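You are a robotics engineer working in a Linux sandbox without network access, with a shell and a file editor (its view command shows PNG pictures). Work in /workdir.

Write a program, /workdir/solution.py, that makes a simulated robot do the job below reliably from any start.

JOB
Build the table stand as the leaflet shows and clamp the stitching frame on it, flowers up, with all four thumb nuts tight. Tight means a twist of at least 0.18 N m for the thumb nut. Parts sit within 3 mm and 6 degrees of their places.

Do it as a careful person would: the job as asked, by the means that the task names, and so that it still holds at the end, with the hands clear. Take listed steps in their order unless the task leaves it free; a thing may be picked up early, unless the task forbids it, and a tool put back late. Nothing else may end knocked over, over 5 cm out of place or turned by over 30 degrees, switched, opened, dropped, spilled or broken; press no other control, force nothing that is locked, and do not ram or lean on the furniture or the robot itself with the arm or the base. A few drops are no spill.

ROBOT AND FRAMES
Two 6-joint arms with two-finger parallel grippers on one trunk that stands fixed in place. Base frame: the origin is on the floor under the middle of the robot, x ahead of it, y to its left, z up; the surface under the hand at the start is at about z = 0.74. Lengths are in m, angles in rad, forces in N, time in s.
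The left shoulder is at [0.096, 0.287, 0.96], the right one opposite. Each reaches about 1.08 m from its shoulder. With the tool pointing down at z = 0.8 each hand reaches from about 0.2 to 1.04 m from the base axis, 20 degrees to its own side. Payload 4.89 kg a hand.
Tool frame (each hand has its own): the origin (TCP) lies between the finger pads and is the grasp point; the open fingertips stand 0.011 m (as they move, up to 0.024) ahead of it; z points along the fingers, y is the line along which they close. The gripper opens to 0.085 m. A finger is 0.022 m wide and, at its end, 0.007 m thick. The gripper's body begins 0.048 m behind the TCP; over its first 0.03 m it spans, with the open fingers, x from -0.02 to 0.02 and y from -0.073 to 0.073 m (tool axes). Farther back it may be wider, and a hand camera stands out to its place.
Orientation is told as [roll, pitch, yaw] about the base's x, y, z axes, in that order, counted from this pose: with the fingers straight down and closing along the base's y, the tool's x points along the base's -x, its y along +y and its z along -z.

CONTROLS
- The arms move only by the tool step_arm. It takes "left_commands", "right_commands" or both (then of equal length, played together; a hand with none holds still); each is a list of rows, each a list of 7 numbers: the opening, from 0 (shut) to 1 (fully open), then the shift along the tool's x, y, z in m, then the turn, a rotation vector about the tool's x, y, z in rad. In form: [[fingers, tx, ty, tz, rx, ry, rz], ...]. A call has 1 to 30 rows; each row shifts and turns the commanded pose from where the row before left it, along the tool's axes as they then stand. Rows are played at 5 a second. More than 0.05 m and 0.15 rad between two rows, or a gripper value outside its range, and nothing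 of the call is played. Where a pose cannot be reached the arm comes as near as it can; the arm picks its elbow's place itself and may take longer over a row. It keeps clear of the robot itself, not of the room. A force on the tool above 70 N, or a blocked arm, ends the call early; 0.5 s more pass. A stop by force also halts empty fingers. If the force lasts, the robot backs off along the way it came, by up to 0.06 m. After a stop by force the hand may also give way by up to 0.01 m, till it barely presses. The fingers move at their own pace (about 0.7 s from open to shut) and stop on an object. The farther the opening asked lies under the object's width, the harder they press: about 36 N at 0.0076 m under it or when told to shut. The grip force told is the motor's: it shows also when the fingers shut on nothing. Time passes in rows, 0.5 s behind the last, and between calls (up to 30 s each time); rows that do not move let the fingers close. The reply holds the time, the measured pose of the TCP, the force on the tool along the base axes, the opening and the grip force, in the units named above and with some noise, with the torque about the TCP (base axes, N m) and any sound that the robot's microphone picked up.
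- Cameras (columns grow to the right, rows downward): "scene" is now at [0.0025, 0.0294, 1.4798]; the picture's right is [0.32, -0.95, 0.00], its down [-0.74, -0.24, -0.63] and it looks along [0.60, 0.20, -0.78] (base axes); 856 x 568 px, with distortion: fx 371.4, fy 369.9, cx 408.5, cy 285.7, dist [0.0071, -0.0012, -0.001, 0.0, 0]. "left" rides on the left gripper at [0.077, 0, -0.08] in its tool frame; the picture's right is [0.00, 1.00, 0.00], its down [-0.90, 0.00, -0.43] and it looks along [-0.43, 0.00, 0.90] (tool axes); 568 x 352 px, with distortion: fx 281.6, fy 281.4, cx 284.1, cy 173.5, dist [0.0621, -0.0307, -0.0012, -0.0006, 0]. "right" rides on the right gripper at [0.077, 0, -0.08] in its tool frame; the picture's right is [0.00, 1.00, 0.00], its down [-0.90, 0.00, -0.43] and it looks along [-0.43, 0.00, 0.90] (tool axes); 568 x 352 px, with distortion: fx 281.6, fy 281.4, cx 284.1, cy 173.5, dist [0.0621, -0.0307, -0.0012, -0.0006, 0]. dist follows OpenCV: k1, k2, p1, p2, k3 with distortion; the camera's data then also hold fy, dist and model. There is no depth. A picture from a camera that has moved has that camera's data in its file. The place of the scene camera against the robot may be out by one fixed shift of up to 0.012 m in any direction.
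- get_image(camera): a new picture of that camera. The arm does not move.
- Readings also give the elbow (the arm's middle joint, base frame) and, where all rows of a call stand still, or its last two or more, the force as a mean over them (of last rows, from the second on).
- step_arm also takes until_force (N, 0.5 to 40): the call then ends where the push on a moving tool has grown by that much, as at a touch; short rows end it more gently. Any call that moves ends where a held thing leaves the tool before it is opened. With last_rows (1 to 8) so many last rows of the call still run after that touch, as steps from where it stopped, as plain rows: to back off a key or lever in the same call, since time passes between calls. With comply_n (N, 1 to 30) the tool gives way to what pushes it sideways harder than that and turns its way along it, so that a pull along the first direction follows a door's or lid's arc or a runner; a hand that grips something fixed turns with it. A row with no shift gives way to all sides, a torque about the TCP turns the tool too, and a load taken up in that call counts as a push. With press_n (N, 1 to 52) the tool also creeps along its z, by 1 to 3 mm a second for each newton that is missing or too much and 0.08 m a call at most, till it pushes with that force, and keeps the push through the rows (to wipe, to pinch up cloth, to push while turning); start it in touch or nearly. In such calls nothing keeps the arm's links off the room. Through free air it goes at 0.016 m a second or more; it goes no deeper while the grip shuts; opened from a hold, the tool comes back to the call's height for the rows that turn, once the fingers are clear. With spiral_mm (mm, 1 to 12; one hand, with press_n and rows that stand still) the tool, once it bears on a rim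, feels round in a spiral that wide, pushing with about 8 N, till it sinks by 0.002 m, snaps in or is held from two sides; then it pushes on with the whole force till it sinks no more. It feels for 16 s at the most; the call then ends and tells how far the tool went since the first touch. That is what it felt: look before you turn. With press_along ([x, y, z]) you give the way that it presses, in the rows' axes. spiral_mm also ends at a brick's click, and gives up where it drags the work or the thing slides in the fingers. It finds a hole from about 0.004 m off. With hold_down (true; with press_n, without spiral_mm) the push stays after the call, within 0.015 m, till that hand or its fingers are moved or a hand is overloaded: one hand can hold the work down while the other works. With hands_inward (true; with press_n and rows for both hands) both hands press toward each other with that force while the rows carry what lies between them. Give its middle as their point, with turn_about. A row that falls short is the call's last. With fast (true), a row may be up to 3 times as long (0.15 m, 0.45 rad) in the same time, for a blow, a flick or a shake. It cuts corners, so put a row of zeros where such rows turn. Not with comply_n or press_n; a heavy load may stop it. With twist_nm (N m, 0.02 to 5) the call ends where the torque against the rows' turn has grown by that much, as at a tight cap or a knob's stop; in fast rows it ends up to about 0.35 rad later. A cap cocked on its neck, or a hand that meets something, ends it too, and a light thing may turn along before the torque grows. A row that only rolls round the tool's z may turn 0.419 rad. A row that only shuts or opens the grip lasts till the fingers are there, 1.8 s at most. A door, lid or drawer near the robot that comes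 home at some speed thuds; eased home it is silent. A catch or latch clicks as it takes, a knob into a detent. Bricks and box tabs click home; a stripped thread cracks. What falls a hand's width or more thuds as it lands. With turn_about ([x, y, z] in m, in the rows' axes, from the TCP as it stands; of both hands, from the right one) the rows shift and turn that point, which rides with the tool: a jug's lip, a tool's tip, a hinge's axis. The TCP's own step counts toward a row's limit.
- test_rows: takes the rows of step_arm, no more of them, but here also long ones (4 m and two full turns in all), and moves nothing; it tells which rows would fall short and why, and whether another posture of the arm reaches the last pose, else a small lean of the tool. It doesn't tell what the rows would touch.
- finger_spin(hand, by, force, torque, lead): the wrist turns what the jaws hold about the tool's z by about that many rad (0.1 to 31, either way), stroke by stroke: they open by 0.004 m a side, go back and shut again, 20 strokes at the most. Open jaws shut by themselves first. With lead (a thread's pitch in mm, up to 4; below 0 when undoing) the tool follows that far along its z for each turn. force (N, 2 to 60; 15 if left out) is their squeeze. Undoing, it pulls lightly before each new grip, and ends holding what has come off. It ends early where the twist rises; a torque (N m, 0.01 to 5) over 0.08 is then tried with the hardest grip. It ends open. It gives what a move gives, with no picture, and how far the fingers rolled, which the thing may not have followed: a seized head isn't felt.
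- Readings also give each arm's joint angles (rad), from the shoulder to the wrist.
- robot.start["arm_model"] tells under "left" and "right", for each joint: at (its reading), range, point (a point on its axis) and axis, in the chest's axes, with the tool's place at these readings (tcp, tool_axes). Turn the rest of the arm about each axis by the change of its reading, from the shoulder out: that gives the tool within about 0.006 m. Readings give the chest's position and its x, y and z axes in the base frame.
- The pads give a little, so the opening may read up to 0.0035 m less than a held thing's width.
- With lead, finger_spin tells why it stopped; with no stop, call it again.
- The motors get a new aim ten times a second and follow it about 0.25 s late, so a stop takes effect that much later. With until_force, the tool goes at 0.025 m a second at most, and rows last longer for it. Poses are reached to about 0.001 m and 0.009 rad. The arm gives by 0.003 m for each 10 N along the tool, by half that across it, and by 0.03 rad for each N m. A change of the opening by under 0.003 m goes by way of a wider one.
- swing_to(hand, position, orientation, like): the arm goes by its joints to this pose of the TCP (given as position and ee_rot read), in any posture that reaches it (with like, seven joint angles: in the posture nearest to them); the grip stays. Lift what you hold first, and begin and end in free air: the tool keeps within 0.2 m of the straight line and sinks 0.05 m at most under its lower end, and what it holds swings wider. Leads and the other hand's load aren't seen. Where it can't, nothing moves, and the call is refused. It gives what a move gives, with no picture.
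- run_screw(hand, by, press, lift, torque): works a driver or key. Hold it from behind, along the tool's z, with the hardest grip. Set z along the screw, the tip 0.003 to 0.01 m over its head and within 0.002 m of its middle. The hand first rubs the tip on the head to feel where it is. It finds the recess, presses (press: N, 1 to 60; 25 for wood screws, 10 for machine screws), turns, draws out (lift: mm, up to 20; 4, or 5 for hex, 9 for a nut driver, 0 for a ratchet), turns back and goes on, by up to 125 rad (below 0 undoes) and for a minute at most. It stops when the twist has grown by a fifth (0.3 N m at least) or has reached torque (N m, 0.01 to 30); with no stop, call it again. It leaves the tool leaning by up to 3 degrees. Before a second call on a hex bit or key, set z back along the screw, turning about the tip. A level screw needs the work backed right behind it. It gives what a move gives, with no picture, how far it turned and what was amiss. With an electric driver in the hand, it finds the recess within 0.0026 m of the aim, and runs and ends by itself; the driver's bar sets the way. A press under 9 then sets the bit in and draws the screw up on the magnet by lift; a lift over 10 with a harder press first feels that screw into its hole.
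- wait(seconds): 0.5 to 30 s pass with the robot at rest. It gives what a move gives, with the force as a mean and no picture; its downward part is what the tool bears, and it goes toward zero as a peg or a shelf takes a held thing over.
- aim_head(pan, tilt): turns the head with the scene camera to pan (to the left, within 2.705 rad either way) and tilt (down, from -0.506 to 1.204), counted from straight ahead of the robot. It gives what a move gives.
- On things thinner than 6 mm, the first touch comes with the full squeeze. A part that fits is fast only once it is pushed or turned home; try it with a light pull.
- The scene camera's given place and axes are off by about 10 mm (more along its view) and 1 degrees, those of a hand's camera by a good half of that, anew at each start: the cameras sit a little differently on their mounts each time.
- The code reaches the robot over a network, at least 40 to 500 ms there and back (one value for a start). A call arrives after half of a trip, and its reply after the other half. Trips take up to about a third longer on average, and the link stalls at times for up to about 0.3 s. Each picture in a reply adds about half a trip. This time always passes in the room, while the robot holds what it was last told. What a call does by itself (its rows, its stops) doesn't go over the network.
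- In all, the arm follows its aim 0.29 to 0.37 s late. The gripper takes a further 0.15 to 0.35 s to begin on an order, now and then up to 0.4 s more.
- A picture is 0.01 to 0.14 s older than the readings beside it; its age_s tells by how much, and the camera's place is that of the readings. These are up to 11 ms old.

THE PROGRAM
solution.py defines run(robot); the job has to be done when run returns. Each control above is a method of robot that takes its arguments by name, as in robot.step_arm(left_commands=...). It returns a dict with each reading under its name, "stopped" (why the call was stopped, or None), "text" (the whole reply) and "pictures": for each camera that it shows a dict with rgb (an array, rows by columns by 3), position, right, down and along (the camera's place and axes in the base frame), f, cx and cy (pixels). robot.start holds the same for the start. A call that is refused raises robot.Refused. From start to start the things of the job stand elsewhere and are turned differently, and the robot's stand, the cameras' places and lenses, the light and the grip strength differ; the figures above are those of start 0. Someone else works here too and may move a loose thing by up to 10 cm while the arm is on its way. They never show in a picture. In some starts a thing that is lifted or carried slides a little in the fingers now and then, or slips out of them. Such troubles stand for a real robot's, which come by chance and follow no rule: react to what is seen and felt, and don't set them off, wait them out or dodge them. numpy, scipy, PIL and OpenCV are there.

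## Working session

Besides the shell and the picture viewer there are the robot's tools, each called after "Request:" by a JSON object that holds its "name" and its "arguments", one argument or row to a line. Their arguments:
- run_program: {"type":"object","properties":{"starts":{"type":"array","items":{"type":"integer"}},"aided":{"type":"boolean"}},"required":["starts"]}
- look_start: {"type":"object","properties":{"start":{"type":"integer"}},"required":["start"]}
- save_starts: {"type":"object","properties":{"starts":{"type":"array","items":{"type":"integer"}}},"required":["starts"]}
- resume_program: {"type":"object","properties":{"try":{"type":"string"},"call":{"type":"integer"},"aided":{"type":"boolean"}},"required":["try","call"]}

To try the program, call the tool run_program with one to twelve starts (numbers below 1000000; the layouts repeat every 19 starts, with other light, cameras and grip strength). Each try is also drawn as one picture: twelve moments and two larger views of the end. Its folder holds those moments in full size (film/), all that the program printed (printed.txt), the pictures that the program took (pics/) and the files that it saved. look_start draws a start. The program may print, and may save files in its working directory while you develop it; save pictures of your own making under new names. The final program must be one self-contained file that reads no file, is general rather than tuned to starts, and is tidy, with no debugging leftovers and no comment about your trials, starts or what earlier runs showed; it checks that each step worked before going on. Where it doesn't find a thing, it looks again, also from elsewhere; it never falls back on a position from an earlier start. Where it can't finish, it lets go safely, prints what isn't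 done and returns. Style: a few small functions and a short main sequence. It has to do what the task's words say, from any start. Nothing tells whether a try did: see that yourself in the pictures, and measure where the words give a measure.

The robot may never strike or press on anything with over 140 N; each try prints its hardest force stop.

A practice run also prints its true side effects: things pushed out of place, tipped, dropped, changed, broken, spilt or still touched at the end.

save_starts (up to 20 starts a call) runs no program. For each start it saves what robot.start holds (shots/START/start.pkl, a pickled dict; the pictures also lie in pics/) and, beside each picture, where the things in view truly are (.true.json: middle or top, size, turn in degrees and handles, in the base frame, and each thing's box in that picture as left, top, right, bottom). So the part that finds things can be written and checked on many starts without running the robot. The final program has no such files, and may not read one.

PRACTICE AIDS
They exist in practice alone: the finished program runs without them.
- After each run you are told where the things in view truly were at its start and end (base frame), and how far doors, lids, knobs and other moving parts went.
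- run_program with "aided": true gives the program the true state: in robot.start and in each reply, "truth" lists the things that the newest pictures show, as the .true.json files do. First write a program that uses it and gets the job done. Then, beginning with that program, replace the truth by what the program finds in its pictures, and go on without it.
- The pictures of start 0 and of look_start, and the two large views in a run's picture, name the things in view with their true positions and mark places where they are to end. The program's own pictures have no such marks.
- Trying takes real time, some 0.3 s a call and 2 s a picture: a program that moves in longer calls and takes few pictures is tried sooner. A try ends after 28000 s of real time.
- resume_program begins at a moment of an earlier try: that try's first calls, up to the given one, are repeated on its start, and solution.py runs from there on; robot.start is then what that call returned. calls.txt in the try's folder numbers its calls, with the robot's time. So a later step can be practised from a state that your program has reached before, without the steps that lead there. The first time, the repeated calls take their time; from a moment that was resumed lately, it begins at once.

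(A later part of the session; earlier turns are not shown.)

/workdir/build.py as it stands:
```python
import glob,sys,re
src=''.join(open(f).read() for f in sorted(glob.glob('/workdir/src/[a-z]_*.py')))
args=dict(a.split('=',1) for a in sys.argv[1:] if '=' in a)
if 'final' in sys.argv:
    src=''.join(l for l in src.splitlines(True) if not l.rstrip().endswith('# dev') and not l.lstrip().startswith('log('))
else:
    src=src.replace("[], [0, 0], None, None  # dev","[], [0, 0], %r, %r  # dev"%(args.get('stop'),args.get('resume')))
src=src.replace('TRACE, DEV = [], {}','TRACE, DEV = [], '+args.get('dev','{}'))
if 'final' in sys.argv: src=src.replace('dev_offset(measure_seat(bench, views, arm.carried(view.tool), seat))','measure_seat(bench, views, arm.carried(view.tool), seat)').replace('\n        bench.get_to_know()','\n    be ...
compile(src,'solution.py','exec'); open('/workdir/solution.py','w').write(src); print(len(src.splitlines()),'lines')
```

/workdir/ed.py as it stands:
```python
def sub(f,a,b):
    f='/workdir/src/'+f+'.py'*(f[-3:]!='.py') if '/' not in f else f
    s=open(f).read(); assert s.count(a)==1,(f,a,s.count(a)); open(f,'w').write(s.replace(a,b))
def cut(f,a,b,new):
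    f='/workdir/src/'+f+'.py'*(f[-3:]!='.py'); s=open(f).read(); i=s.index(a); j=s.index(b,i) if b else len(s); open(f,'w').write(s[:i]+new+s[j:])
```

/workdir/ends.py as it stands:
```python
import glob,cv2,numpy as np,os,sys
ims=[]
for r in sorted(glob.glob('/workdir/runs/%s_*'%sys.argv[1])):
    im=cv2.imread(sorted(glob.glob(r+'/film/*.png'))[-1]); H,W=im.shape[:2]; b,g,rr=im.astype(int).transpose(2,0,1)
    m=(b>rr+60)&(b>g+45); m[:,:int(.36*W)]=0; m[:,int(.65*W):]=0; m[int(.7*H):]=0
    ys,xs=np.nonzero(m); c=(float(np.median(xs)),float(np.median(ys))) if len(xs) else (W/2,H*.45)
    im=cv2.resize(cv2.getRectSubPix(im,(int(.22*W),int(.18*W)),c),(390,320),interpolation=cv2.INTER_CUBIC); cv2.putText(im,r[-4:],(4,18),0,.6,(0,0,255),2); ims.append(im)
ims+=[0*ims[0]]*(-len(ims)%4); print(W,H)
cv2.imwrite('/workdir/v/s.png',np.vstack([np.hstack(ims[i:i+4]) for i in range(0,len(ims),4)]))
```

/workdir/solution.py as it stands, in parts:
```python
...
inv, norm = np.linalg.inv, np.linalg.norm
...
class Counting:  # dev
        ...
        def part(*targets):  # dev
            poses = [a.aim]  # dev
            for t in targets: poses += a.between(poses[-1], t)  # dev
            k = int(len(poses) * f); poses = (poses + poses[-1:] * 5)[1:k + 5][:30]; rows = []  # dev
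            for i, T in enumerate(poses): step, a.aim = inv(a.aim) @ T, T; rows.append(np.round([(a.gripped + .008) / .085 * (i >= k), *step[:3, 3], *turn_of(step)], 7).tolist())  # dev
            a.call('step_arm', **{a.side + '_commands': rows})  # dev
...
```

```bash
cd /workdir; for d in $(ls -d runs/* | tail -4); do echo $d; grep -h "SHIFT\|shifted?\|RESULT\|TRUTH\|SETBACK" $d/log.txt | cut -c1-150; done
```

```text
runs/037_start1019
SHIFT side bar 20 [0.0, 15.0, 25.8, 180.0, 0.0, 90.0]
  shifted? side bar 0.6 0.73 -23
RESULT side bar 20 the side bar was moved while the hand came down
SHIFT side bar 0 [0.0, 15.0, 25.8, 180.0, 0.0, 90.0]
  shifted? side bar 0.71 0.71 0
RESULT lifted side bar 0
SHIFT frame 0 [-40.0, -67.0, 29.4, 180.0, 0.0, 180.0]
  shifted? frame 0.81 0.81 0
RESULT lifted frame 0
SHIFT frame -25 [-40.0, -67.0, 29.4, 180.0, 0.0, 180.0]
  shifted? frame 0.31 0.77 25
RESULT frame -25 the frame was moved while the hand came down
SHIFT side bar -95 [0.0, -15.0, 25.8, 180.0, 0.0, -90.0]
  shifted? side bar 0.2 0.8 97
RESULT side bar -95 the side bar was moved while the hand came down
runs/037_start2010
SHIFT side bar 90 [0.0, -15.0, 25.8, 180.0, 0.0, -90.0]
  shifted? side bar 0.36 0.82 -91
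RESULT side bar 90 the side bar was moved while the hand came down
SHIFT side bar 0 [0.0, -15.0, 25.8, 180.0, 0.0, -90.0]
  shifted? side bar 0.76 0.76 0
RESULT lifted side bar 0
SHIFT side bar -30 [0.0, -15.0, 25.8, 180.0, 0.0, -90.0]
  shifted? side bar 0.37 0.76 31
RESULT side bar -30 the side bar was moved while the hand came down
SHIFT frame 0 [40.0, -67.0, 29.4, 180.0, 0.0, 0.0]
  shifted? frame 0.73 0.78 -42
RESULT lifted frame 0
SHIFT frame -50 [40.0, -67.0, 29.4, 180.0, 0.0, 0.0]
  shifted? frame 0.23 0.66 50
RESULT frame -50 the frame was moved while the hand came down
runs/037_start2013
SHIFT side bar -80 [0.0, 15.0, 25.8, 180.0, 0.0, 90.0]
  shifted? side bar 0.16 0.73 80
RESULT side bar -80 the side bar was moved while the hand came down
SHIFT side bar 0 [0.0, 15.0, 25.8, 180.0, 0.0, 90.0]
RESULT side bar 0 the left arm was stopped: stopped in row 3 (left hand): the force on the tool changed by as much as was asked; the commanded pose no
SHIFT side bar 40 [0.0, 15.0, 25.8, 180.0, 0.0, 90.0]
  shifted? side bar 0.55 0.74 -18
RESULT side bar 40 the side bar was moved while the hand came down
SHIFT frame 0 [-40.0, 67.0, 29.4, 180.0, 0.0, 180.0]
  shifted? frame 0.69 0.7 -54
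RESULT lifted frame 0
SHIFT frame 50 [-40.0, 67.0, 29.4, 180.0, 0.0, 180.0]
  shifted? frame 0.24 0.6 -78
RESULT frame 50 the frame was moved while the hand came down
runs/037_start2018
SHIFT frame -80 [-40.0, -67.0, 29.4, 180.0, 0.0, 180.0]
RESULT frame -80 the left arm was stopped: stopped in row 5 (left hand): the force on the tool changed by as much as was asked; the commanded pose now
SHIFT frame 0 [-40.0, -67.0, 29.4, 180.0, 0.0, 180.0]
  shifted? frame 0.76 0.76 0
RESULT lifted frame 0
SHIFT side bar 0 [0.0, -15.0, 25.8, 180.0, 0.0, -90.0]
  shifted? side bar 0.76 0.76 0
RESULT lifted side bar 0
SHIFT side bar -55 [0.0, 15.0, 25.8, 180.0, 0.0, 90.0]
  shifted? side bar 0.22 0.79 55
RESULT side bar -55 the side bar was moved while the hand came down
SHIFT side bar 60 [0.0, -15.0, 25.8, 180.0, 0.0, -90.0]
  shifted? side bar 0.53 0.84 -59
RESULT side bar 60 the side bar was moved while the hand came down
```

```bash
cd /workdir && grep -n "lies_shifted" -A32 src/*.py | head -120
```

```text
src/g_job.py:41:def lies_shifted(part, view):
src/g_job.py-42-    """Whether a long part lies elsewhere along the gap between the fingers, as when it was moved after the last look."""
src/g_job.py-43-    along, spread = unit(np.cross(view.tool[:3, 1], UP)), (0.003, 0.003, 0.001, 0, 0, 0.05)
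src/g_job.py-44-    believed, _ = best_fit(part, [part.T], [view], spread)
src/g_job.py-45-    score, T = best_fit(part, [shifted(part.T, along * by) for by in np.linspace(-0.12, 0.12, 41)], [view], spread)
src/g_job.py-46-    log('  shifted?', part.kind, round(believed, 2), round(score, 2), round(1000 * (T - part.T)[:3, 3] @ along))
src/g_job.py-47-    return score > max(0.5, believed + 0.05) and norm((T - part.T)[:3, 3]) > 0.008
src/g_job.py-48-
src/g_job.py-49-
src/g_job.py-50-def measure_tip(arm, view):
src/g_job.py-51-    """Correct the held part's swing in the fingers by its lower end alone, if that shows."""
src/g_job.py-52-    tip, lever = Thing(arm.load.kind, view.tool @ arm.load.T, TIPS[arm.load.kind]), norm(arm.load.T[:3, 3])
src/g_job.py-53-    starts = [view.tool @ pose(turn=(0, swing / lever, 0)) @ arm.load.T for swing in np.linspace(-0.005, 0.005, 9)]
src/g_job.py-54-    score, T = best_fit(tip, starts, [view], (0, 0, 0, 0.0003 / lever, 0.002 / lever, 0), (), view.tool, (2, 2, 2))
src/g_job.py-55-    log('  tip', round(score, 2), len(view.shown(tip, ())), (inv(view.tool) @ T - arm.load.T)[:3, 3] * 1000)
src/g_job.py-56-    dev_fit(tip, T, [])  # dev
src/g_job.py-57-    if score > 0.5:
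src/g_job.py-58-        arm.load.move_to(inv(view.tool) @ T)
src/g_job.py-59-
src/g_job.py-60-
src/g_job.py-61-def measure_pivot(arm):
src/g_job.py-62-    """Correct how the held side bar has turned between the finger pads, as it does with one end on a stud; gives the angle."""
src/g_job.py-63-    view = arm.look()
src/g_job.py-64-    held, pads = arm.carried(view.tool), view.tool @ pose(UP * (fingertip(arm.width) - 0.005))
src/g_job.py-65-    starts = [pads @ pose(turn=(0, turn, 0)) @ inv(pads) @ held.T for turn in (0, -0.06, 0.06)]
src/g_job.py-66-    score, T = best_fit(held, starts, [view], (0.0003, 0, 0.001, 0, 0.05, 0), (), pads, (6, 4, 3, 2, 2))
src/g_job.py-67-    log('    pivot', round(score, 2), pp(inv(pads) @ T @ inv(held.T) @ pads, 2))
src/g_job.py-68-    if score < 0.35:
src/g_job.py-69-        raise Setback('the side bar is not seen in the hand')
src/g_job.py-70-    arm.load.move_to(inv(view.tool) @ T)
src/g_job.py-71-    return norm(turn_of(inv(held.T) @ T))
src/g_job.py-72-
src/g_job.py-73-
--
src/g_job.py:290:    if part.kind in WIDE and lies_shifted(part, arm.look()):
src/g_job.py-291-        raise Setback(f'the {part.kind} was moved while the hand came down')
src/g_job.py-292-    bench.found(part, part.T)
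src/g_job.py-293-    bench.held, arm.load, arm.gripped = part, Thing(part.kind, inv(move.hold @ miss)), float(arm.width)
src/g_job.py-294-    lift(bench)
src/g_job.py-295-
src/g_job.py-296-
src/g_job.py-297-def draw_back(arm, opening):
src/g_job.py-298-    arm.grip(opening)
src/g_job.py-299-    arm.move(backed(arm.aim, 0.025), backed(arm.aim, 0.085), step=0.03)
src/g_job.py-300-
src/g_job.py-301-
src/g_job.py-302-def let_go(bench, T, on=None):
src/g_job.py-303-    """Leave the held part at this pose and draw back."""
src/g_job.py-304-    arm, part = bench.arm, bench.held
src/g_job.py-305-    part.move_to(T)
src/g_job.py-306-    arm.load, bench.held, part.on = None, None, on
src/g_job.py-307-    draw_back(arm, max(arm.gripped + 0.008, float(arm.width)))
src/g_job.py-308-
src/g_job.py-309-
src/g_job.py-310-def line_up(bench, seat, depth, jolted):
src/g_job.py-311-    """Hold the part over its seat and measure both, anew if the stand has moved or the part has slid;
src/g_job.py-312-    gives the tool's end pose. If the camera will look past the seat there, it is shown the seat beforehand."""
src/g_job.py-313-    arm = bench.arm
src/g_job.py-314-    for attempt in range(4):
src/g_job.py-315-        before, goal = arm.load.T, bench.board.T @ seat
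src/g_job.py-316-        over = shifted(goal @ inv(before), UP * (depth + 0.06))
src/g_job.py-317-        views = bench.circle(arm, goal[:3, 3]) if lean_of(over @ MOUNT) > 1 else []
src/g_job.py-318-        bench.go(over)
src/g_job.py-319-        views.append(view := arm.look())
src/g_job.py-320-        if not measure_stand(bench, views, [arm.carried(view.tool)]):
src/g_job.py-321-            bench.look_again()
src/g_job.py-322-            continue
```

```bash
cd /workdir && export OMP_NUM_THREADS=1 OPENBLAS_NUM_THREADS=1 && python - <<'E'
from ed import *
sub('g_job', """    return score > max(0.5, believed + 0.05) and norm((T - part.T)[:3, 3]) > 0.008
""", """    margin = 0.2 if part.kind == 'frame' else 0.08
    return score > max(0.5, believed + margin) and norm((T - part.T)[:3, 3]) > 0.008
""")
E
python build.py final && python lint.py; cp -r src src_038; cp solution.py sol_038.py; diff sol_034.py sol_038.py; wc -l solution.py; grep -n "WIDE" solution.py; python -c "import solution"
```

```text
1717 lines
dev words ['return np.log((rgb[..., ::2] + 4) / (rgb[..., 1:2] + 4))']
unused top []
unused methods []
unused attrs set()
arm attrs []
UNDEFINED in solid {'at'}
UNDEFINED in move {'step'}
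longest [(21, 'line_up'), (21, 'search'), (23, '__init__'), (23, 'move'), (26, 'fit'), (36, 'guesses')] 158 functions
long lines []
blank runs []
1255a1256,1264
> def lies_shifted(part, view):
>     """Whether a long part lies elsewhere along the gap between the fingers, as when it was moved after the last look."""
>     along, spread = unit(np.cross(view.tool[:3, 1], UP)), (0.003, 0.003, 0.001, 0, 0, 0.05)
>     believed, _ = best_fit(part, [part.T], [view], spread)
>     score, T = best_fit(part, [shifted(part.T, along * by) for by in np.linspace(-0.12, 0.12, 41)], [view], spread)
>     margin = 0.2 if part.kind == 'frame' else 0.08
>     return score > max(0.5, believed + margin) and norm((T - part.T)[:3, 3]) > 0.008
> 
> 
1477a1487,1488
>     if part.kind in WIDE and lies_shifted(part, arm.look()):
>         raise Setback(f'the {part.kind} was moved while the hand came down')
1717 solution.py
815:TALL, WIDE = ('leg', 'chart post', 'card'), ('side bar', 'frame')
1374:    if arm.load.kind in WIDE + TALL:
1487:    if part.kind in WIDE and lies_shifted(part, arm.look()):
```

Request:
{"name": "run_program", "arguments": {
  "starts": [3002,3003,3004,3005,3006,3007,3008,3009,3010,3011],
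  "aided": false
}}

```text
start 3002: the program ran to its end; ended at 1514 s after 464 calls; force stops 0; side effects: none; picture: runs/038_start3002/film.png
truly, at the start (base frame, m): stand board middle [0.631, 0.26, 0.751], turned -90.0 degrees; stand leg middle [0.7, 0.043, 0.819], turned -93.0 degrees; toe clamp middle [0.435, 0.227, 0.75], turned 1.0 degrees; stand leg middle [0.696, -0.024, 0.819], turned -93.0 degrees; toe clamp middle [0.457, 0.011, 0.75], turned 134.0 degrees; stand leg middle [0.692, -0.09, 0.819], turned -93.0 degrees; toe clamp middle [0.611, 0.064, 0.75], turned 176.0 degrees; stand leg middle [0.689, -0.157, 0.819], turned -93.0 degrees; toe clamp middle [0.443, -0.068, 0.75], turned -149.0 degrees; side bar middle [0.717, 0.621, 0.75], turned 44.0 degrees; side bar middle [0.839, 0.361, 0.75], turned 7.0 degrees; stitching frame middle [0.518, 0.57, 0.747], turned -87.0 degrees; needle dish middle [0.53, -0.08, 0.752], turned 158.0 degrees; pincushion middle [0.834, 0.148, 0.762], turned 87.0 degrees; chart post middle [0.781, 0.015, 0.823], turned -90.0 degrees; stitch chart card middle [0.779, -0.12, 0.78], turned -90.0 degrees
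truly, at the end (base frame, m): stand board middle [0.631, 0.26, 0.751], turned -90.0 degrees; stand leg middle [0.534, 0.145, 0.821], turned 89.0 degrees; toe clamp middle [0.717, 0.376, 0.878], turned -91.0 degrees; toe clamp middle [0.544, 0.145, 0.878], turned 91.0 degrees; stand leg middle [0.727, 0.145, 0.821], turned 179.0 degrees; toe clamp middle [0.545, 0.376, 0.878], turned 90.0 degrees; stand leg middle [0.534, 0.375, 0.821], turned 88.0 degrees; toe clamp middle [0.717, 0.145, 0.878], turned -90.0 degrees; side bar middle [0.632, 0.38, 0.862], turned 90.0 degrees; side bar middle [0.631, 0.14, 0.862], turned -90.0 degrees; stitching frame middle [0.631, 0.26, 0.871], turned -90.0 degrees; needle dish middle [0.518, 0.299, 0.768], turned -90.0 degrees; pincushion middle [0.519, 0.205, 0.771], turned -13.0 degrees; chart post middle [0.752, 0.26, 0.825], turned -90.0 degrees; stitch chart card middle [0.753, 0.261, 0.924], turned 90.0 degrees; thumb nut middle [0.534, 0.145, 0.896], turned -30.0 degrees
the stand is built and the frame is clamped

start 3003: the program ran to its end; ended at 1800 s after 521 calls; force stops 0; side effects: none; picture: runs/038_start3003/film.png
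truly, at the start (base frame, m): stand board middle [0.583, 0.162, 0.751], turned -91.0 degrees; stand leg middle [0.66, -0.053, 0.819], turned -94.0 degrees; toe clamp middle [0.578, -0.106, 0.75], turned -127.0 degrees; stand leg middle [0.656, -0.12, 0.819], turned -94.0 degrees; toe clamp middle [0.405, 0.004, 0.75], turned 1.0 degrees; stand leg middle [0.652, -0.186, 0.819], turned -94.0 degrees; toe clamp middle [0.49, -0.121, 0.75], turned 114.0 degrees; stand leg middle [0.647, -0.253, 0.819], turned -94.0 degrees; toe clamp middle [0.46, -0.253, 0.75], turned 126.0 degrees; side bar middle [0.639, 0.474, 0.75], turned -1.0 degrees; side bar middle [0.82, 0.429, 0.75], turned 35.0 degrees; stitching frame middle [0.496, 0.475, 0.747], turned -89.0 degrees; needle dish middle [0.554, -0.312, 0.752], turned -164.0 degrees; pincushion middle [0.553, -0.128, 0.763], turned 162.0 degrees; chart post middle [0.731, -0.085, 0.823], turned -90.0 degrees; stitch chart card middle [0.729, -0.22, 0.78], turned -90.0 degrees
truly, at the end (base frame, m): stand board middle [0.583, 0.162, 0.751], turned -91.0 degrees; stand leg middle [0.484, 0.048, 0.821], turned 88.0 degrees; toe clamp middle [0.667, 0.045, 0.878], turned -91.0 degrees; stand leg middle [0.487, 0.278, 0.821], turned 88.0 degrees; toe clamp middle [0.498, 0.277, 0.878], turned 89.0 degrees; stand leg middle [0.681, 0.275, 0.821], turned 178.0 degrees; toe clamp middle [0.67, 0.275, 0.878], turned -91.0 degrees; toe clamp middle [0.495, 0.049, 0.878], turned 90.0 degrees; side bar middle [0.585, 0.281, 0.862], turned 89.0 degrees; side bar middle [0.581, 0.042, 0.862], turned -91.0 degrees; stitching frame middle [0.584, 0.161, 0.871], turned -91.0 degrees; needle dish middle [0.471, 0.203, 0.768],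 turned -91.0 degrees; pincushion middle [0.47, 0.108, 0.771], turned -46.0 degrees; chart post middle [0.705, 0.16, 0.825], turned -91.0 degrees; stitch chart card middle [0.705, 0.159, 0.924], turned -91.0 degrees; thumb nut middle [0.487, 0.278, 0.896], turned -111.0 degrees
setback: the thumb nut slipped out
the stand is built and the frame is clamped

start 3004: the program ran to its end; ended at 1534 s after 480 calls; force stops 0; side effects: none; picture: runs/038_start3004/film.png
truly, at the start (base frame, m): stand board middle [0.579, 0.267, 0.751], turned -88.0 degrees; stand leg middle [0.599, 0.074, 0.819], turned -91.0 degrees; toe clamp middle [0.387, 0.07, 0.75], turned -11.0 degrees; stand leg middle [0.598, 0.007, 0.819], turned -91.0 degrees; toe clamp middle [0.351, 0.182, 0.75], turned -18.0 degrees; stand leg middle [0.597, -0.059, 0.819], turned -91.0 degrees; toe clamp middle [0.446, -0.057, 0.75], turned -38.0 degrees; stand leg middle [0.596, -0.126, 0.819], turned -91.0 degrees; toe clamp middle [0.441, -0.172, 0.75], turned -77.0 degrees; side bar middle [0.597, 0.577, 0.75], turned -6.0 degrees; side bar middle [0.742, 0.568, 0.75], turned -178.0 degrees; stitching frame middle [0.451, 0.579, 0.747], turned -90.0 degrees; needle dish middle [0.511, 0.054, 0.752], turned -68.0 degrees; pincushion middle [0.365, -0.17, 0.762], turned -13.0 degrees; chart post middle [0.705, 0.006, 0.823], turned -101.0 degrees; stitch chart card middle [0.678, -0.126, 0.78], turned -101.0 degrees
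truly, at the end (base frame, m): stand board middle [0.578, 0.267, 0.751], turned -88.0 degrees; toe clamp middle [0.489, 0.379, 0.878], turned 91.0 degrees; stand leg middle [0.672, 0.385, 0.821], turned -180.0 degrees; toe clamp middle [0.668, 0.154, 0.878], turned -87.0 degrees; stand leg middle [0.484, 0.149, 0.821], turned -179.0 degrees; toe clamp middle [0.496, 0.15, 0.878], turned 91.0 degrees; stand leg middle [0.478, 0.379, 0.821], turned 90.0 degrees; toe clamp middle [0.661, 0.384, 0.878], turned -88.0 degrees; side bar middle [0.582, 0.147, 0.862], turned -88.0 degrees; side bar middle [0.575, 0.387, 0.862], turned 92.0 degrees; stitching frame middle [0.579, 0.267, 0.871], turned -88.0 degrees; needle dish middle [0.464, 0.303, 0.768], turned -88.0 degrees; pincushion middle [0.468, 0.209, 0.771], turned -120.0 degrees; chart post middle [0.7, 0.271, 0.825], turned 92.0 degrees; stitch chart card middle [0.7, 0.27, 0.924], turned 92.0 degrees; thumb nut middle [0.478, 0.379, 0.896], turned 31.0 degrees
the stand is built and the frame is clamped

start 3005: the program ran to its end; ended at 1556 s after 496 calls; force stops 0; side effects: none; picture: runs/038_start3005/film.png
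truly, at the start (base frame, m): stand board middle [0.68, 0.306, 0.751], turned -93.0 degrees; stand leg middle [0.703, 0.083, 0.819], turned -89.0 degrees; toe clamp middle [0.518, 0.106, 0.75], turned -95.0 degrees; stand leg middle [0.705, 0.016, 0.819], turned -89.0 degrees; toe clamp middle [0.564, -0.03, 0.75], turned -147.0 degrees; stand leg middle [0.707, -0.05, 0.819], turned -89.0 degrees; toe clamp middle [0.489, 0.167, 0.75], turned 30.0 degrees; stand leg middle [0.709, -0.117, 0.819], turned -89.0 degrees; toe clamp middle [0.627, -0.106, 0.75], turned -103.0 degrees; side bar middle [0.666, 0.619, 0.75], turned 176.0 degrees; side bar middle [0.902, 0.582, 0.75], turned 123.0 degrees; stitching frame middle [0.532, 0.621, 0.747], turned -96.0 degrees; needle dish middle [0.618, 0.069, 0.752], turned -81.0 degrees; pincushion middle [0.629, -0.03, 0.769], turned 101.0 degrees; chart post middle [0.808, 0.054, 0.823], turned -88.0 degrees; stitch chart card middle [0.811, -0.081, 0.78], turned -88.0 degrees
truly, at the end (base frame, m): stand board middle [0.68, 0.306, 0.751], turned -93.0 degrees; stand leg middle [0.77, 0.185, 0.821], turned 176.0 degrees; toe clamp middle [0.586, 0.195, 0.878], turned 87.0 degrees; stand leg middle [0.783, 0.415, 0.821], turned 175.0 degrees; toe clamp middle [0.772, 0.415, 0.878], turned -93.0 degrees; stand leg middle [0.576, 0.197, 0.821], turned 176.0 degrees; toe clamp middle [0.6, 0.425, 0.878], turned 87.0 degrees; stand leg middle [0.589, 0.426, 0.821], turned 85.0 degrees; toe clamp middle [0.759, 0.185, 0.878], turned -93.0 degrees; side bar middle [0.673, 0.186, 0.862], turned -93.0 degrees; side bar middle [0.686, 0.426, 0.862], turned 87.0 degrees; stitching frame middle [0.679, 0.306, 0.871], turned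 -93.0 degrees; needle dish middle [0.571, 0.352, 0.768], turned -93.0 degrees; pincushion middle [0.564, 0.258, 0.771], turned -88.0 degrees; chart post middle [0.801, 0.299, 0.825], turned 86.0 degrees; stitch chart card middle [0.802, 0.299, 0.924], turned -94.0 degrees
the stand is built and the frame is clamped

start 3006: the program ran to its end; ended at 1694 s after 519 calls; force stops 0; side effects: none; picture: runs/038_start3006/film.png
truly, at the start (base frame, m): stand board middle [0.593, 0.212, 0.751], turned -91.0 degrees; stand leg middle [0.651, -0.021, 0.819], turned -95.0 degrees; toe clamp middle [0.415, 0.011, 0.75], turned -103.0 degrees; stand leg middle [0.645, -0.088, 0.819], turned -95.0 degrees; toe clamp middle [0.818, -0.109, 0.75], turned -155.0 degrees; stand leg middle [0.64, -0.154, 0.819], turned -95.0 degrees; toe clamp middle [0.415, -0.1, 0.75], turned -108.0 degrees; stand leg middle [0.634, -0.22, 0.819], turned -95.0 degrees; toe clamp middle [0.492, -0.161, 0.75], turned -109.0 degrees; side bar middle [0.638, 0.509, 0.75], turned -1.0 degrees; side bar middle [0.815, 0.546, 0.75], turned 178.0 degrees; stitching frame middle [0.514, 0.52, 0.747], turned -90.0 degrees; needle dish middle [0.514, 0.009, 0.752], turned 171.0 degrees; pincushion middle [0.48, -0.071, 0.762], turned 11.0 degrees; chart post middle [0.727, -0.031, 0.823], turned -87.0 degrees; stitch chart card middle [0.733, -0.166, 0.78], turned -87.0 degrees
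truly, at the end (base frame, m): stand board middle [0.593, 0.211, 0.751], turned -91.0 degrees; stand leg middle [0.494, 0.098, 0.821], turned 88.0 degrees; toe clamp middle [0.505, 0.097, 0.878], turned 88.0 degrees; stand leg middle [0.692, 0.325, 0.821], turned 178.0 degrees; toe clamp middle [0.509, 0.327, 0.878], turned 89.0 degrees; toe clamp middle [0.681, 0.325, 0.878], turned -90.0 degrees; stand leg middle [0.498, 0.328, 0.821], turned 88.0 degrees; toe clamp middle [0.677, 0.094, 0.878], turned -91.0 degrees; side bar middle [0.591, 0.091, 0.862], turned -91.0 degrees; side bar middle [0.595, 0.331, 0.862], turned 89.0 degrees; stitching frame middle [0.593, 0.21, 0.871], turned -91.0 degrees; needle dish middle [0.481, 0.253, 0.768], turned -91.0 degrees; pincushion middle [0.48, 0.158, 0.771], turned -90.0 degrees; chart post middle [0.715, 0.21, 0.825], turned -91.0 degrees; stitch chart card middle [0.715, 0.209, 0.924], turned 89.0 degrees; thumb nut middle [0.692, 0.325, 0.896], turned 27.0 degrees
setback: the side bar slipped out
setback: the thumb nut slipped out
the stand is built and the frame is clamped

start 3007: the program ran to its end; ended at 1642 s after 475 calls; force stops 0; side effects: none; picture: runs/038_start3007/film.png
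truly, at the start (base frame, m): stand board middle [0.59, 0.226, 0.751], turned -90.0 degrees; stand leg middle [0.649, 0.017, 0.819], turned -89.0 degrees; toe clamp middle [0.476, 0.028, 0.75], turned -58.0 degrees; stand leg middle [0.65, -0.05, 0.819], turned -89.0 degrees; toe clamp middle [0.388, 0.088, 0.75], turned -22.0 degrees; stand leg middle [0.651, -0.116, 0.819], turned -89.0 degrees; toe clamp middle [0.518, -0.222, 0.75], turned -110.0 degrees; stand leg middle [0.652, -0.183, 0.819], turned -89.0 degrees; toe clamp middle [0.802, -0.033, 0.75], turned -146.0 degrees; side bar middle [0.62, 0.513, 0.75], turned -8.0 degrees; side bar middle [0.846, 0.533, 0.75], turned -73.0 degrees; stitching frame middle [0.484, 0.534, 0.747], turned -95.0 degrees; needle dish middle [0.574, -0.057, 0.752], turned -86.0 degrees; pincushion middle [0.419, -0.115, 0.762], turned 90.0 degrees; chart post middle [0.728, -0.043, 0.823], turned -88.0 degrees; stitch chart card middle [0.731, -0.178, 0.78], turned -88.0 degrees
truly, at the end (base frame, m): stand board middle [0.59, 0.226, 0.751], turned -90.0 degrees; stand leg middle [0.492, 0.34, 0.821], turned 89.0 degrees; toe clamp middle [0.503, 0.34, 0.878], turned 90.0 degrees; stand leg middle [0.493, 0.11, 0.821], turned 179.0 degrees; toe clamp middle [0.677, 0.111, 0.878], turned -90.0 degrees; toe clamp middle [0.675, 0.341, 0.878], turned -90.0 degrees; stand leg middle [0.686, 0.341, 0.821], turned 89.0 degrees; toe clamp middle [0.505, 0.111, 0.878], turned 90.0 degrees; side bar middle [0.59, 0.106, 0.862], turned -90.0 degrees; side bar middle [0.589, 0.345, 0.862], turned 90.0 degrees; stitching frame middle [0.589, 0.226, 0.871], turned -90.0 degrees; needle dish middle [0.478, 0.265, 0.768], turned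 90.0 degrees; pincushion middle [0.478, 0.17, 0.771], turned -22.0 degrees; chart post middle [0.712, 0.226, 0.825], turned -89.0 degrees; stitch chart card middle [0.711, 0.227, 0.924], turned 91.0 degrees; thumb nut middle [0.492, 0.34, 0.896], turned 57.0 degrees
the stand is built and the frame is clamped

start 3008: the program ran to its end; ended at 1541 s after 456 calls; force stops 0; side effects: none; picture: runs/038_start3008/film.png
truly, at the start (base frame, m): stand board middle [0.581, 0.21, 0.751], turned -90.0 degrees; stand leg middle [0.649, -0.005, 0.819], turned -89.0 degrees; toe clamp middle [0.485, 0.02, 0.75], turned 125.0 degrees; stand leg middle [0.65, -0.072, 0.819], turned -89.0 degrees; toe clamp middle [0.557, -0.098, 0.75], turned -81.0 degrees; stand leg middle [0.652, -0.138, 0.819], turned -89.0 degrees; toe clamp middle [0.483, -0.139, 0.75], turned -100.0 degrees; stand leg middle [0.654, -0.205, 0.819], turned -89.0 degrees; toe clamp middle [0.579, -0.244, 0.75], turned -85.0 degrees; side bar middle [0.633, 0.52, 0.75], turned 0.0 degrees; side bar middle [0.782, 0.448, 0.75], turned 169.0 degrees; stitching frame middle [0.486, 0.538, 0.747], turned -85.0 degrees; needle dish middle [0.566, -0.011, 0.752], turned -66.0 degrees; pincushion middle [0.801, -0.081, 0.762], turned -136.0 degrees; chart post middle [0.731, -0.035, 0.823], turned -90.0 degrees; stitch chart card middle [0.729, -0.17, 0.78], turned -90.0 degrees
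truly, at the end (base frame, m): stand board middle [0.581, 0.21, 0.751], turned -90.0 degrees; stand leg middle [0.678, 0.325, 0.821], turned 179.0 degrees; toe clamp middle [0.495, 0.324, 0.878], turned 90.0 degrees; stand leg middle [0.484, 0.095, 0.821], turned 88.0 degrees; toe clamp middle [0.495, 0.094, 0.878], turned 90.0 degrees; toe clamp middle [0.667, 0.095, 0.878], turned -90.0 degrees; stand leg middle [0.484, 0.325, 0.821], turned 89.0 degrees; toe clamp middle [0.667, 0.324, 0.878], turned -91.0 degrees; side bar middle [0.581, 0.33, 0.862], turned 90.0 degrees; side bar middle [0.581, 0.09, 0.862], turned -90.0 degrees; stitching frame middle [0.581, 0.21, 0.871], turned -90.0 degrees; needle dish middle [0.469, 0.251, 0.768], turned 90.0 degrees; pincushion middle [0.469, 0.155, 0.771], turned 123.0 degrees; chart post middle [0.703, 0.21, 0.825], turned -90.0 degrees; stitch chart card middle [0.703, 0.209, 0.924], turned 90.0 degrees; thumb nut middle [0.678, 0.095, 0.896], turned -137.0 degrees
the stand is built and the frame is clamped

start 3009: the program ran to its end; ended at 1910 s after 613 calls; force stops 0; side effects: none; picture: runs/038_start3009/film.png
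truly, at the start (base frame, m): stand board middle [0.618, 0.254, 0.751], turned 5.0 degrees; stand leg middle [0.657, 0.053, 0.819], turned -90.0 degrees; toe clamp middle [0.473, 0.014, 0.75], turned -95.0 degrees; stand leg middle [0.657, -0.014, 0.819], turned -90.0 degrees; toe clamp middle [0.408, 0.052, 0.75], turned -45.0 degrees; stand leg middle [0.657, -0.08, 0.819], turned -90.0 degrees; toe clamp middle [0.483, -0.043, 0.75], turned -60.0 degrees; stand leg middle [0.657, -0.147, 0.819], turned -90.0 degrees; toe clamp middle [0.529, -0.175, 0.75], turned 103.0 degrees; side bar middle [0.608, 0.577, 0.75], turned 171.0 degrees; side bar middle [0.727, 0.584, 0.75], turned 178.0 degrees; stitching frame middle [0.473, 0.579, 0.747], turned -87.0 degrees; needle dish middle [0.586, 0.007, 0.752], turned 92.0 degrees; pincushion middle [0.875, -0.019, 0.762], turned 0.0 degrees; chart post middle [0.741, 0.007, 0.823], turned -93.0 degrees; stitch chart card middle [0.732, -0.127, 0.78], turned -93.0 degrees
truly, at the end (base frame, m): stand board middle [0.618, 0.254, 0.751], turned 5.0 degrees; stand leg middle [0.513, 0.146, 0.821], turned -176.0 degrees; toe clamp middle [0.511, 0.157, 0.878], turned -175.0 degrees; stand leg middle [0.494, 0.34, 0.821], turned 94.0 degrees; toe clamp middle [0.723, 0.35, 0.878], turned 6.0 degrees; stand leg middle [0.723, 0.362, 0.821], turned -176.0 degrees; toe clamp middle [0.495, 0.329, 0.878], turned 5.0 degrees; stand leg middle [0.742, 0.168, 0.821], turned -176.0 degrees; toe clamp middle [0.741, 0.179, 0.878], turned -175.0 degrees; side bar middle [0.737, 0.266, 0.862], turned 5.0 degrees; side bar middle [0.499, 0.242, 0.862], turned -175.0 degrees; stitching frame middle [0.618, 0.254, 0.871], turned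 5.0 degrees; needle dish middle [0.588, 0.139, 0.768], turned 5.0 degrees; pincushion middle [0.684, 0.148, 0.771], turned 166.0 degrees; chart post middle [0.606, 0.375, 0.825], turned 6.0 degrees; stitch chart card middle [0.607, 0.375, 0.924], turned -174.0 degrees
setback: the pincushion slipped out
setback: the side bar slipped out
setback: the frame slipped out
setback: the thumb nut slipped out
the stand is built and the frame is clamped

start 3010: the program ran to its end; ended at 1706 s after 479 calls; force stops 0; side effects: none; picture: runs/038_start3010/film.png
truly, at the start (base frame, m): stand board middle [0.546, 0.116, 0.751], turned -92.0 degrees; stand leg middle [0.647, -0.112, 0.819], turned -90.0 degrees; toe clamp middle [0.552, -0.138, 0.75], turned -127.0 degrees; stand leg middle [0.647, -0.179, 0.819], turned -90.0 degrees; toe clamp middle [0.843, -0.222, 0.75], turned 174.0 degrees; stand leg middle [0.646, -0.245, 0.819], turned -90.0 degrees; toe clamp middle [0.573, -0.327, 0.75], turned -160.0 degrees; stand leg middle [0.646, -0.312, 0.819], turned -90.0 degrees; toe clamp middle [0.416, -0.36, 0.75], turned 46.0 degrees; side bar middle [0.647, 0.431, 0.75], turned -4.0 degrees; side bar middle [0.833, 0.453, 0.75], turned -90.0 degrees; stitching frame middle [0.505, 0.44, 0.747], turned -89.0 degrees; needle dish middle [0.809, 0.022, 0.752], turned 104.0 degrees; pincushion middle [0.807, -0.143, 0.762], turned 76.0 degrees; chart post middle [0.731, -0.135, 0.823], turned -90.0 degrees; stitch chart card middle [0.729, -0.27, 0.78], turned -90.0 degrees
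truly, at the end (base frame, m): stand board middle [0.546, 0.116, 0.751], turned -92.0 degrees; toe clamp middle [0.628, -0.002, 0.878], turned -93.0 degrees; stand leg middle [0.647, 0.227, 0.821], turned 177.0 degrees; toe clamp middle [0.464, 0.235, 0.878], turned 89.0 degrees; stand leg middle [0.445, 0.005, 0.821], turned -4.0 degrees; toe clamp middle [0.455, 0.005, 0.878], turned 89.0 degrees; stand leg middle [0.453, 0.235, 0.821], turned 87.0 degrees; toe clamp middle [0.636, 0.227, 0.878], turned -91.0 degrees; side bar middle [0.542, -0.004, 0.862], turned -92.0 degrees; side bar middle [0.551, 0.235, 0.862], turned 88.0 degrees; stitching frame middle [0.546, 0.115, 0.871], turned -92.0 degrees; needle dish middle [0.435, 0.161, 0.768], turned -92.0 degrees; pincushion middle [0.432, 0.066, 0.771], turned -35.0 degrees; chart post middle [0.668, 0.112, 0.825], turned 88.0 degrees; stitch chart card middle [0.668, 0.112, 0.924], turned 88.0 degrees; thumb nut middle [0.647, 0.227, 0.896], turned 81.0 degrees
the stand is built and the frame is clamped

start 3011: the program ran to its end; ended at 1482 s after 462 calls; force stops 0; side effects: none; picture: runs/038_start3011/film.png
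truly, at the start (base frame, m): stand board middle [0.581, 0.21, 0.751], turned -90.0 degrees; stand leg middle [0.66, 0.004, 0.819], turned -90.0 degrees; toe clamp middle [0.52, 0.015, 0.75], turned -155.0 degrees; stand leg middle [0.66, -0.063, 0.819], turned -90.0 degrees; toe clamp middle [0.502, -0.098, 0.75], turned -20.0 degrees; stand leg middle [0.659, -0.129, 0.819], turned -90.0 degrees; toe clamp middle [0.444, -0.086, 0.75], turned 177.0 degrees; stand leg middle [0.659, -0.196, 0.819], turned -90.0 degrees; toe clamp middle [0.455, -0.188, 0.75], turned -175.0 degrees; side bar middle [0.769, 0.467, 0.75], turned 179.0 degrees; side bar middle [0.682, 0.565, 0.75], turned -2.0 degrees; stitching frame middle [0.54, 0.518, 0.747], turned -100.0 degrees; needle dish middle [0.582, 0.007, 0.752], turned -94.0 degrees; pincushion middle [0.815, -0.007, 0.762], turned -177.0 degrees; chart post middle [0.731, -0.035, 0.823], turned -90.0 degrees; stitch chart card middle [0.729, -0.17, 0.78], turned -90.0 degrees
truly, at the end (base frame, m): stand board middle [0.581, 0.21, 0.751], turned -90.0 degrees; stand leg middle [0.484, 0.325, 0.821], turned 88.0 degrees; toe clamp middle [0.494, 0.094, 0.878], turned 89.0 degrees; stand leg middle [0.484, 0.095, 0.821], turned 89.0 degrees; toe clamp middle [0.667, 0.096, 0.878], turned -90.0 degrees; toe clamp middle [0.495, 0.326, 0.878], turned 92.0 degrees; stand leg middle [0.678, 0.325, 0.821], turned 89.0 degrees; toe clamp middle [0.667, 0.324, 0.878], turned -89.0 degrees; side bar middle [0.581, 0.09, 0.862], turned -90.0 degrees; side bar middle [0.58, 0.329, 0.862], turned 90.0 degrees; stitching frame middle [0.581, 0.21, 0.871], turned -90.0 degrees; needle dish middle [0.47, 0.249, 0.768], turned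 -90.0 degrees; pincushion middle [0.469, 0.155, 0.771], turned -8.0 degrees; chart post middle [0.703, 0.21, 0.825], turned -89.0 degrees; stitch chart card middle [0.702, 0.209, 0.924], turned 91.0 degrees; thumb nut middle [0.678, 0.095, 0.896], turned 63.0 degrees
the stand is built and the frame is clamped
```

```bash
cd /workdir && cmp solution.py sol_038.py && echo same && export OMP_NUM_THREADS=1 OPENBLAS_NUM_THREADS=1 && python ends.py 038; for d in runs/038_start*; do echo $d; cat $d/printed.txt | tail -8; done; grep -n "open(\|pickle\|truth\|# dev\|imread\|log(" solution.py
```

```text
same
640 400
runs/038_start3002
the stand is built and the frame is clamped
runs/038_start3003
setback: the thumb nut slipped out
the stand is built and the frame is clamped
runs/038_start3004
the stand is built and the frame is clamped
runs/038_start3005
the stand is built and the frame is clamped
runs/038_start3006
setback: the side bar slipped out
setback: the thumb nut slipped out
the stand is built and the frame is clamped
runs/038_start3007
the stand is built and the frame is clamped
runs/038_start3008
the stand is built and the frame is clamped
runs/038_start3009
setback: the pincushion slipped out
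setback: the side bar slipped out
setback: the frame slipped out
setback: the thumb nut slipped out
the stand is built and the frame is clamped
runs/038_start3010
the stand is built and the frame is clamped
runs/038_start3011
the stand is built and the frame is clamped
291:    return np.log((rgb[..., ::2] + 4) / (rgb[..., 1:2] + 4))
```

View /workdir/v/s.png

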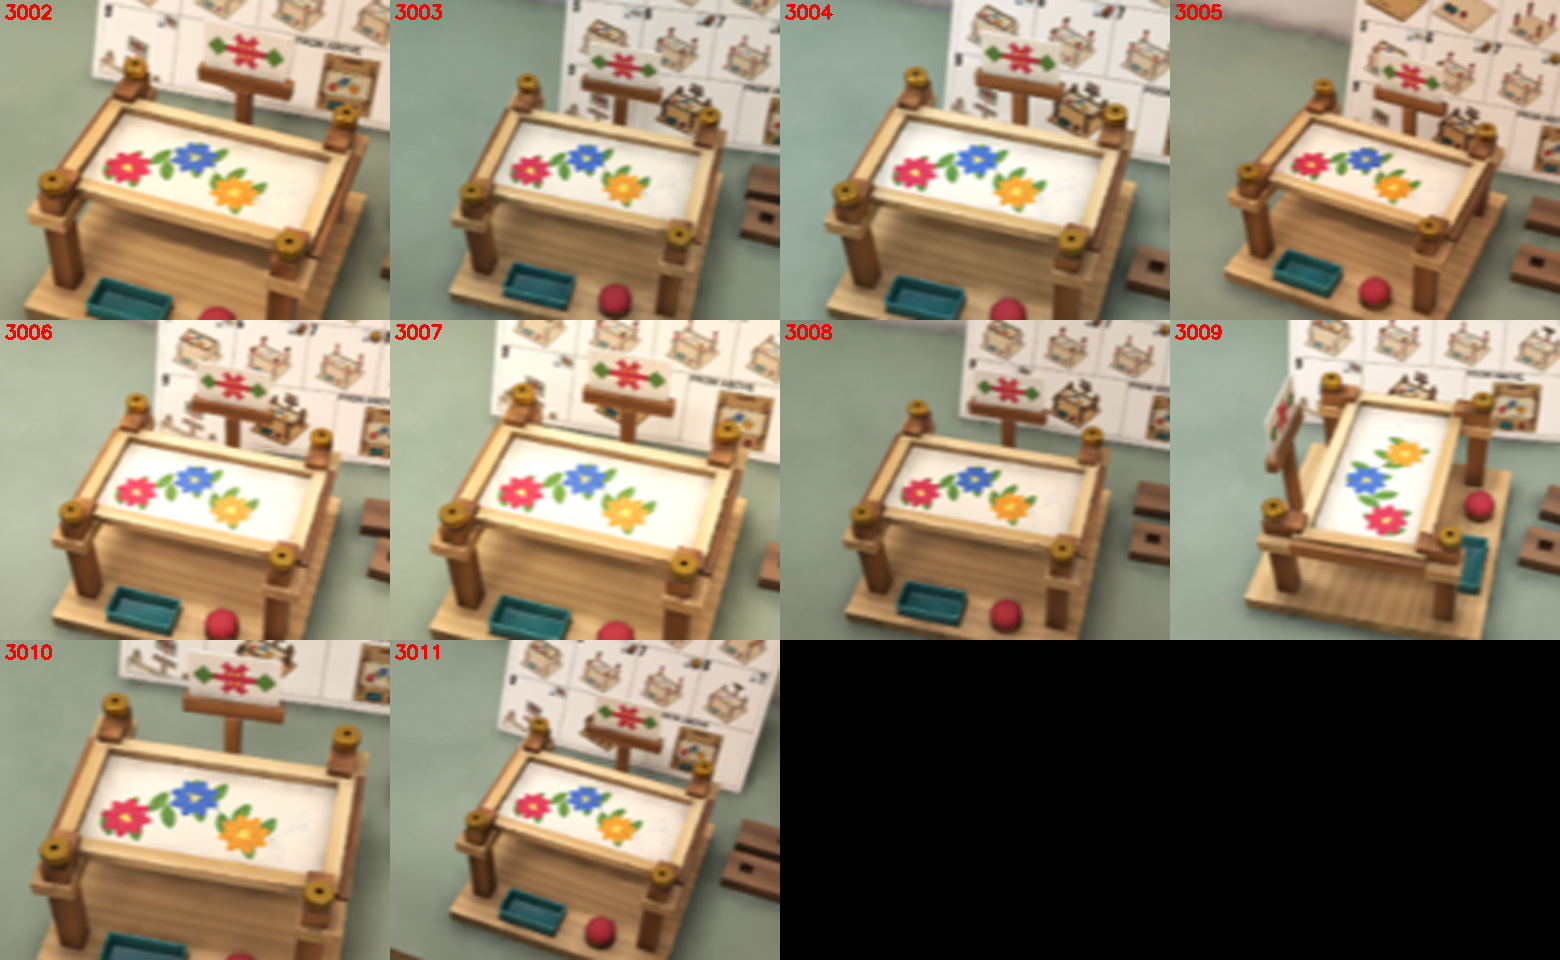

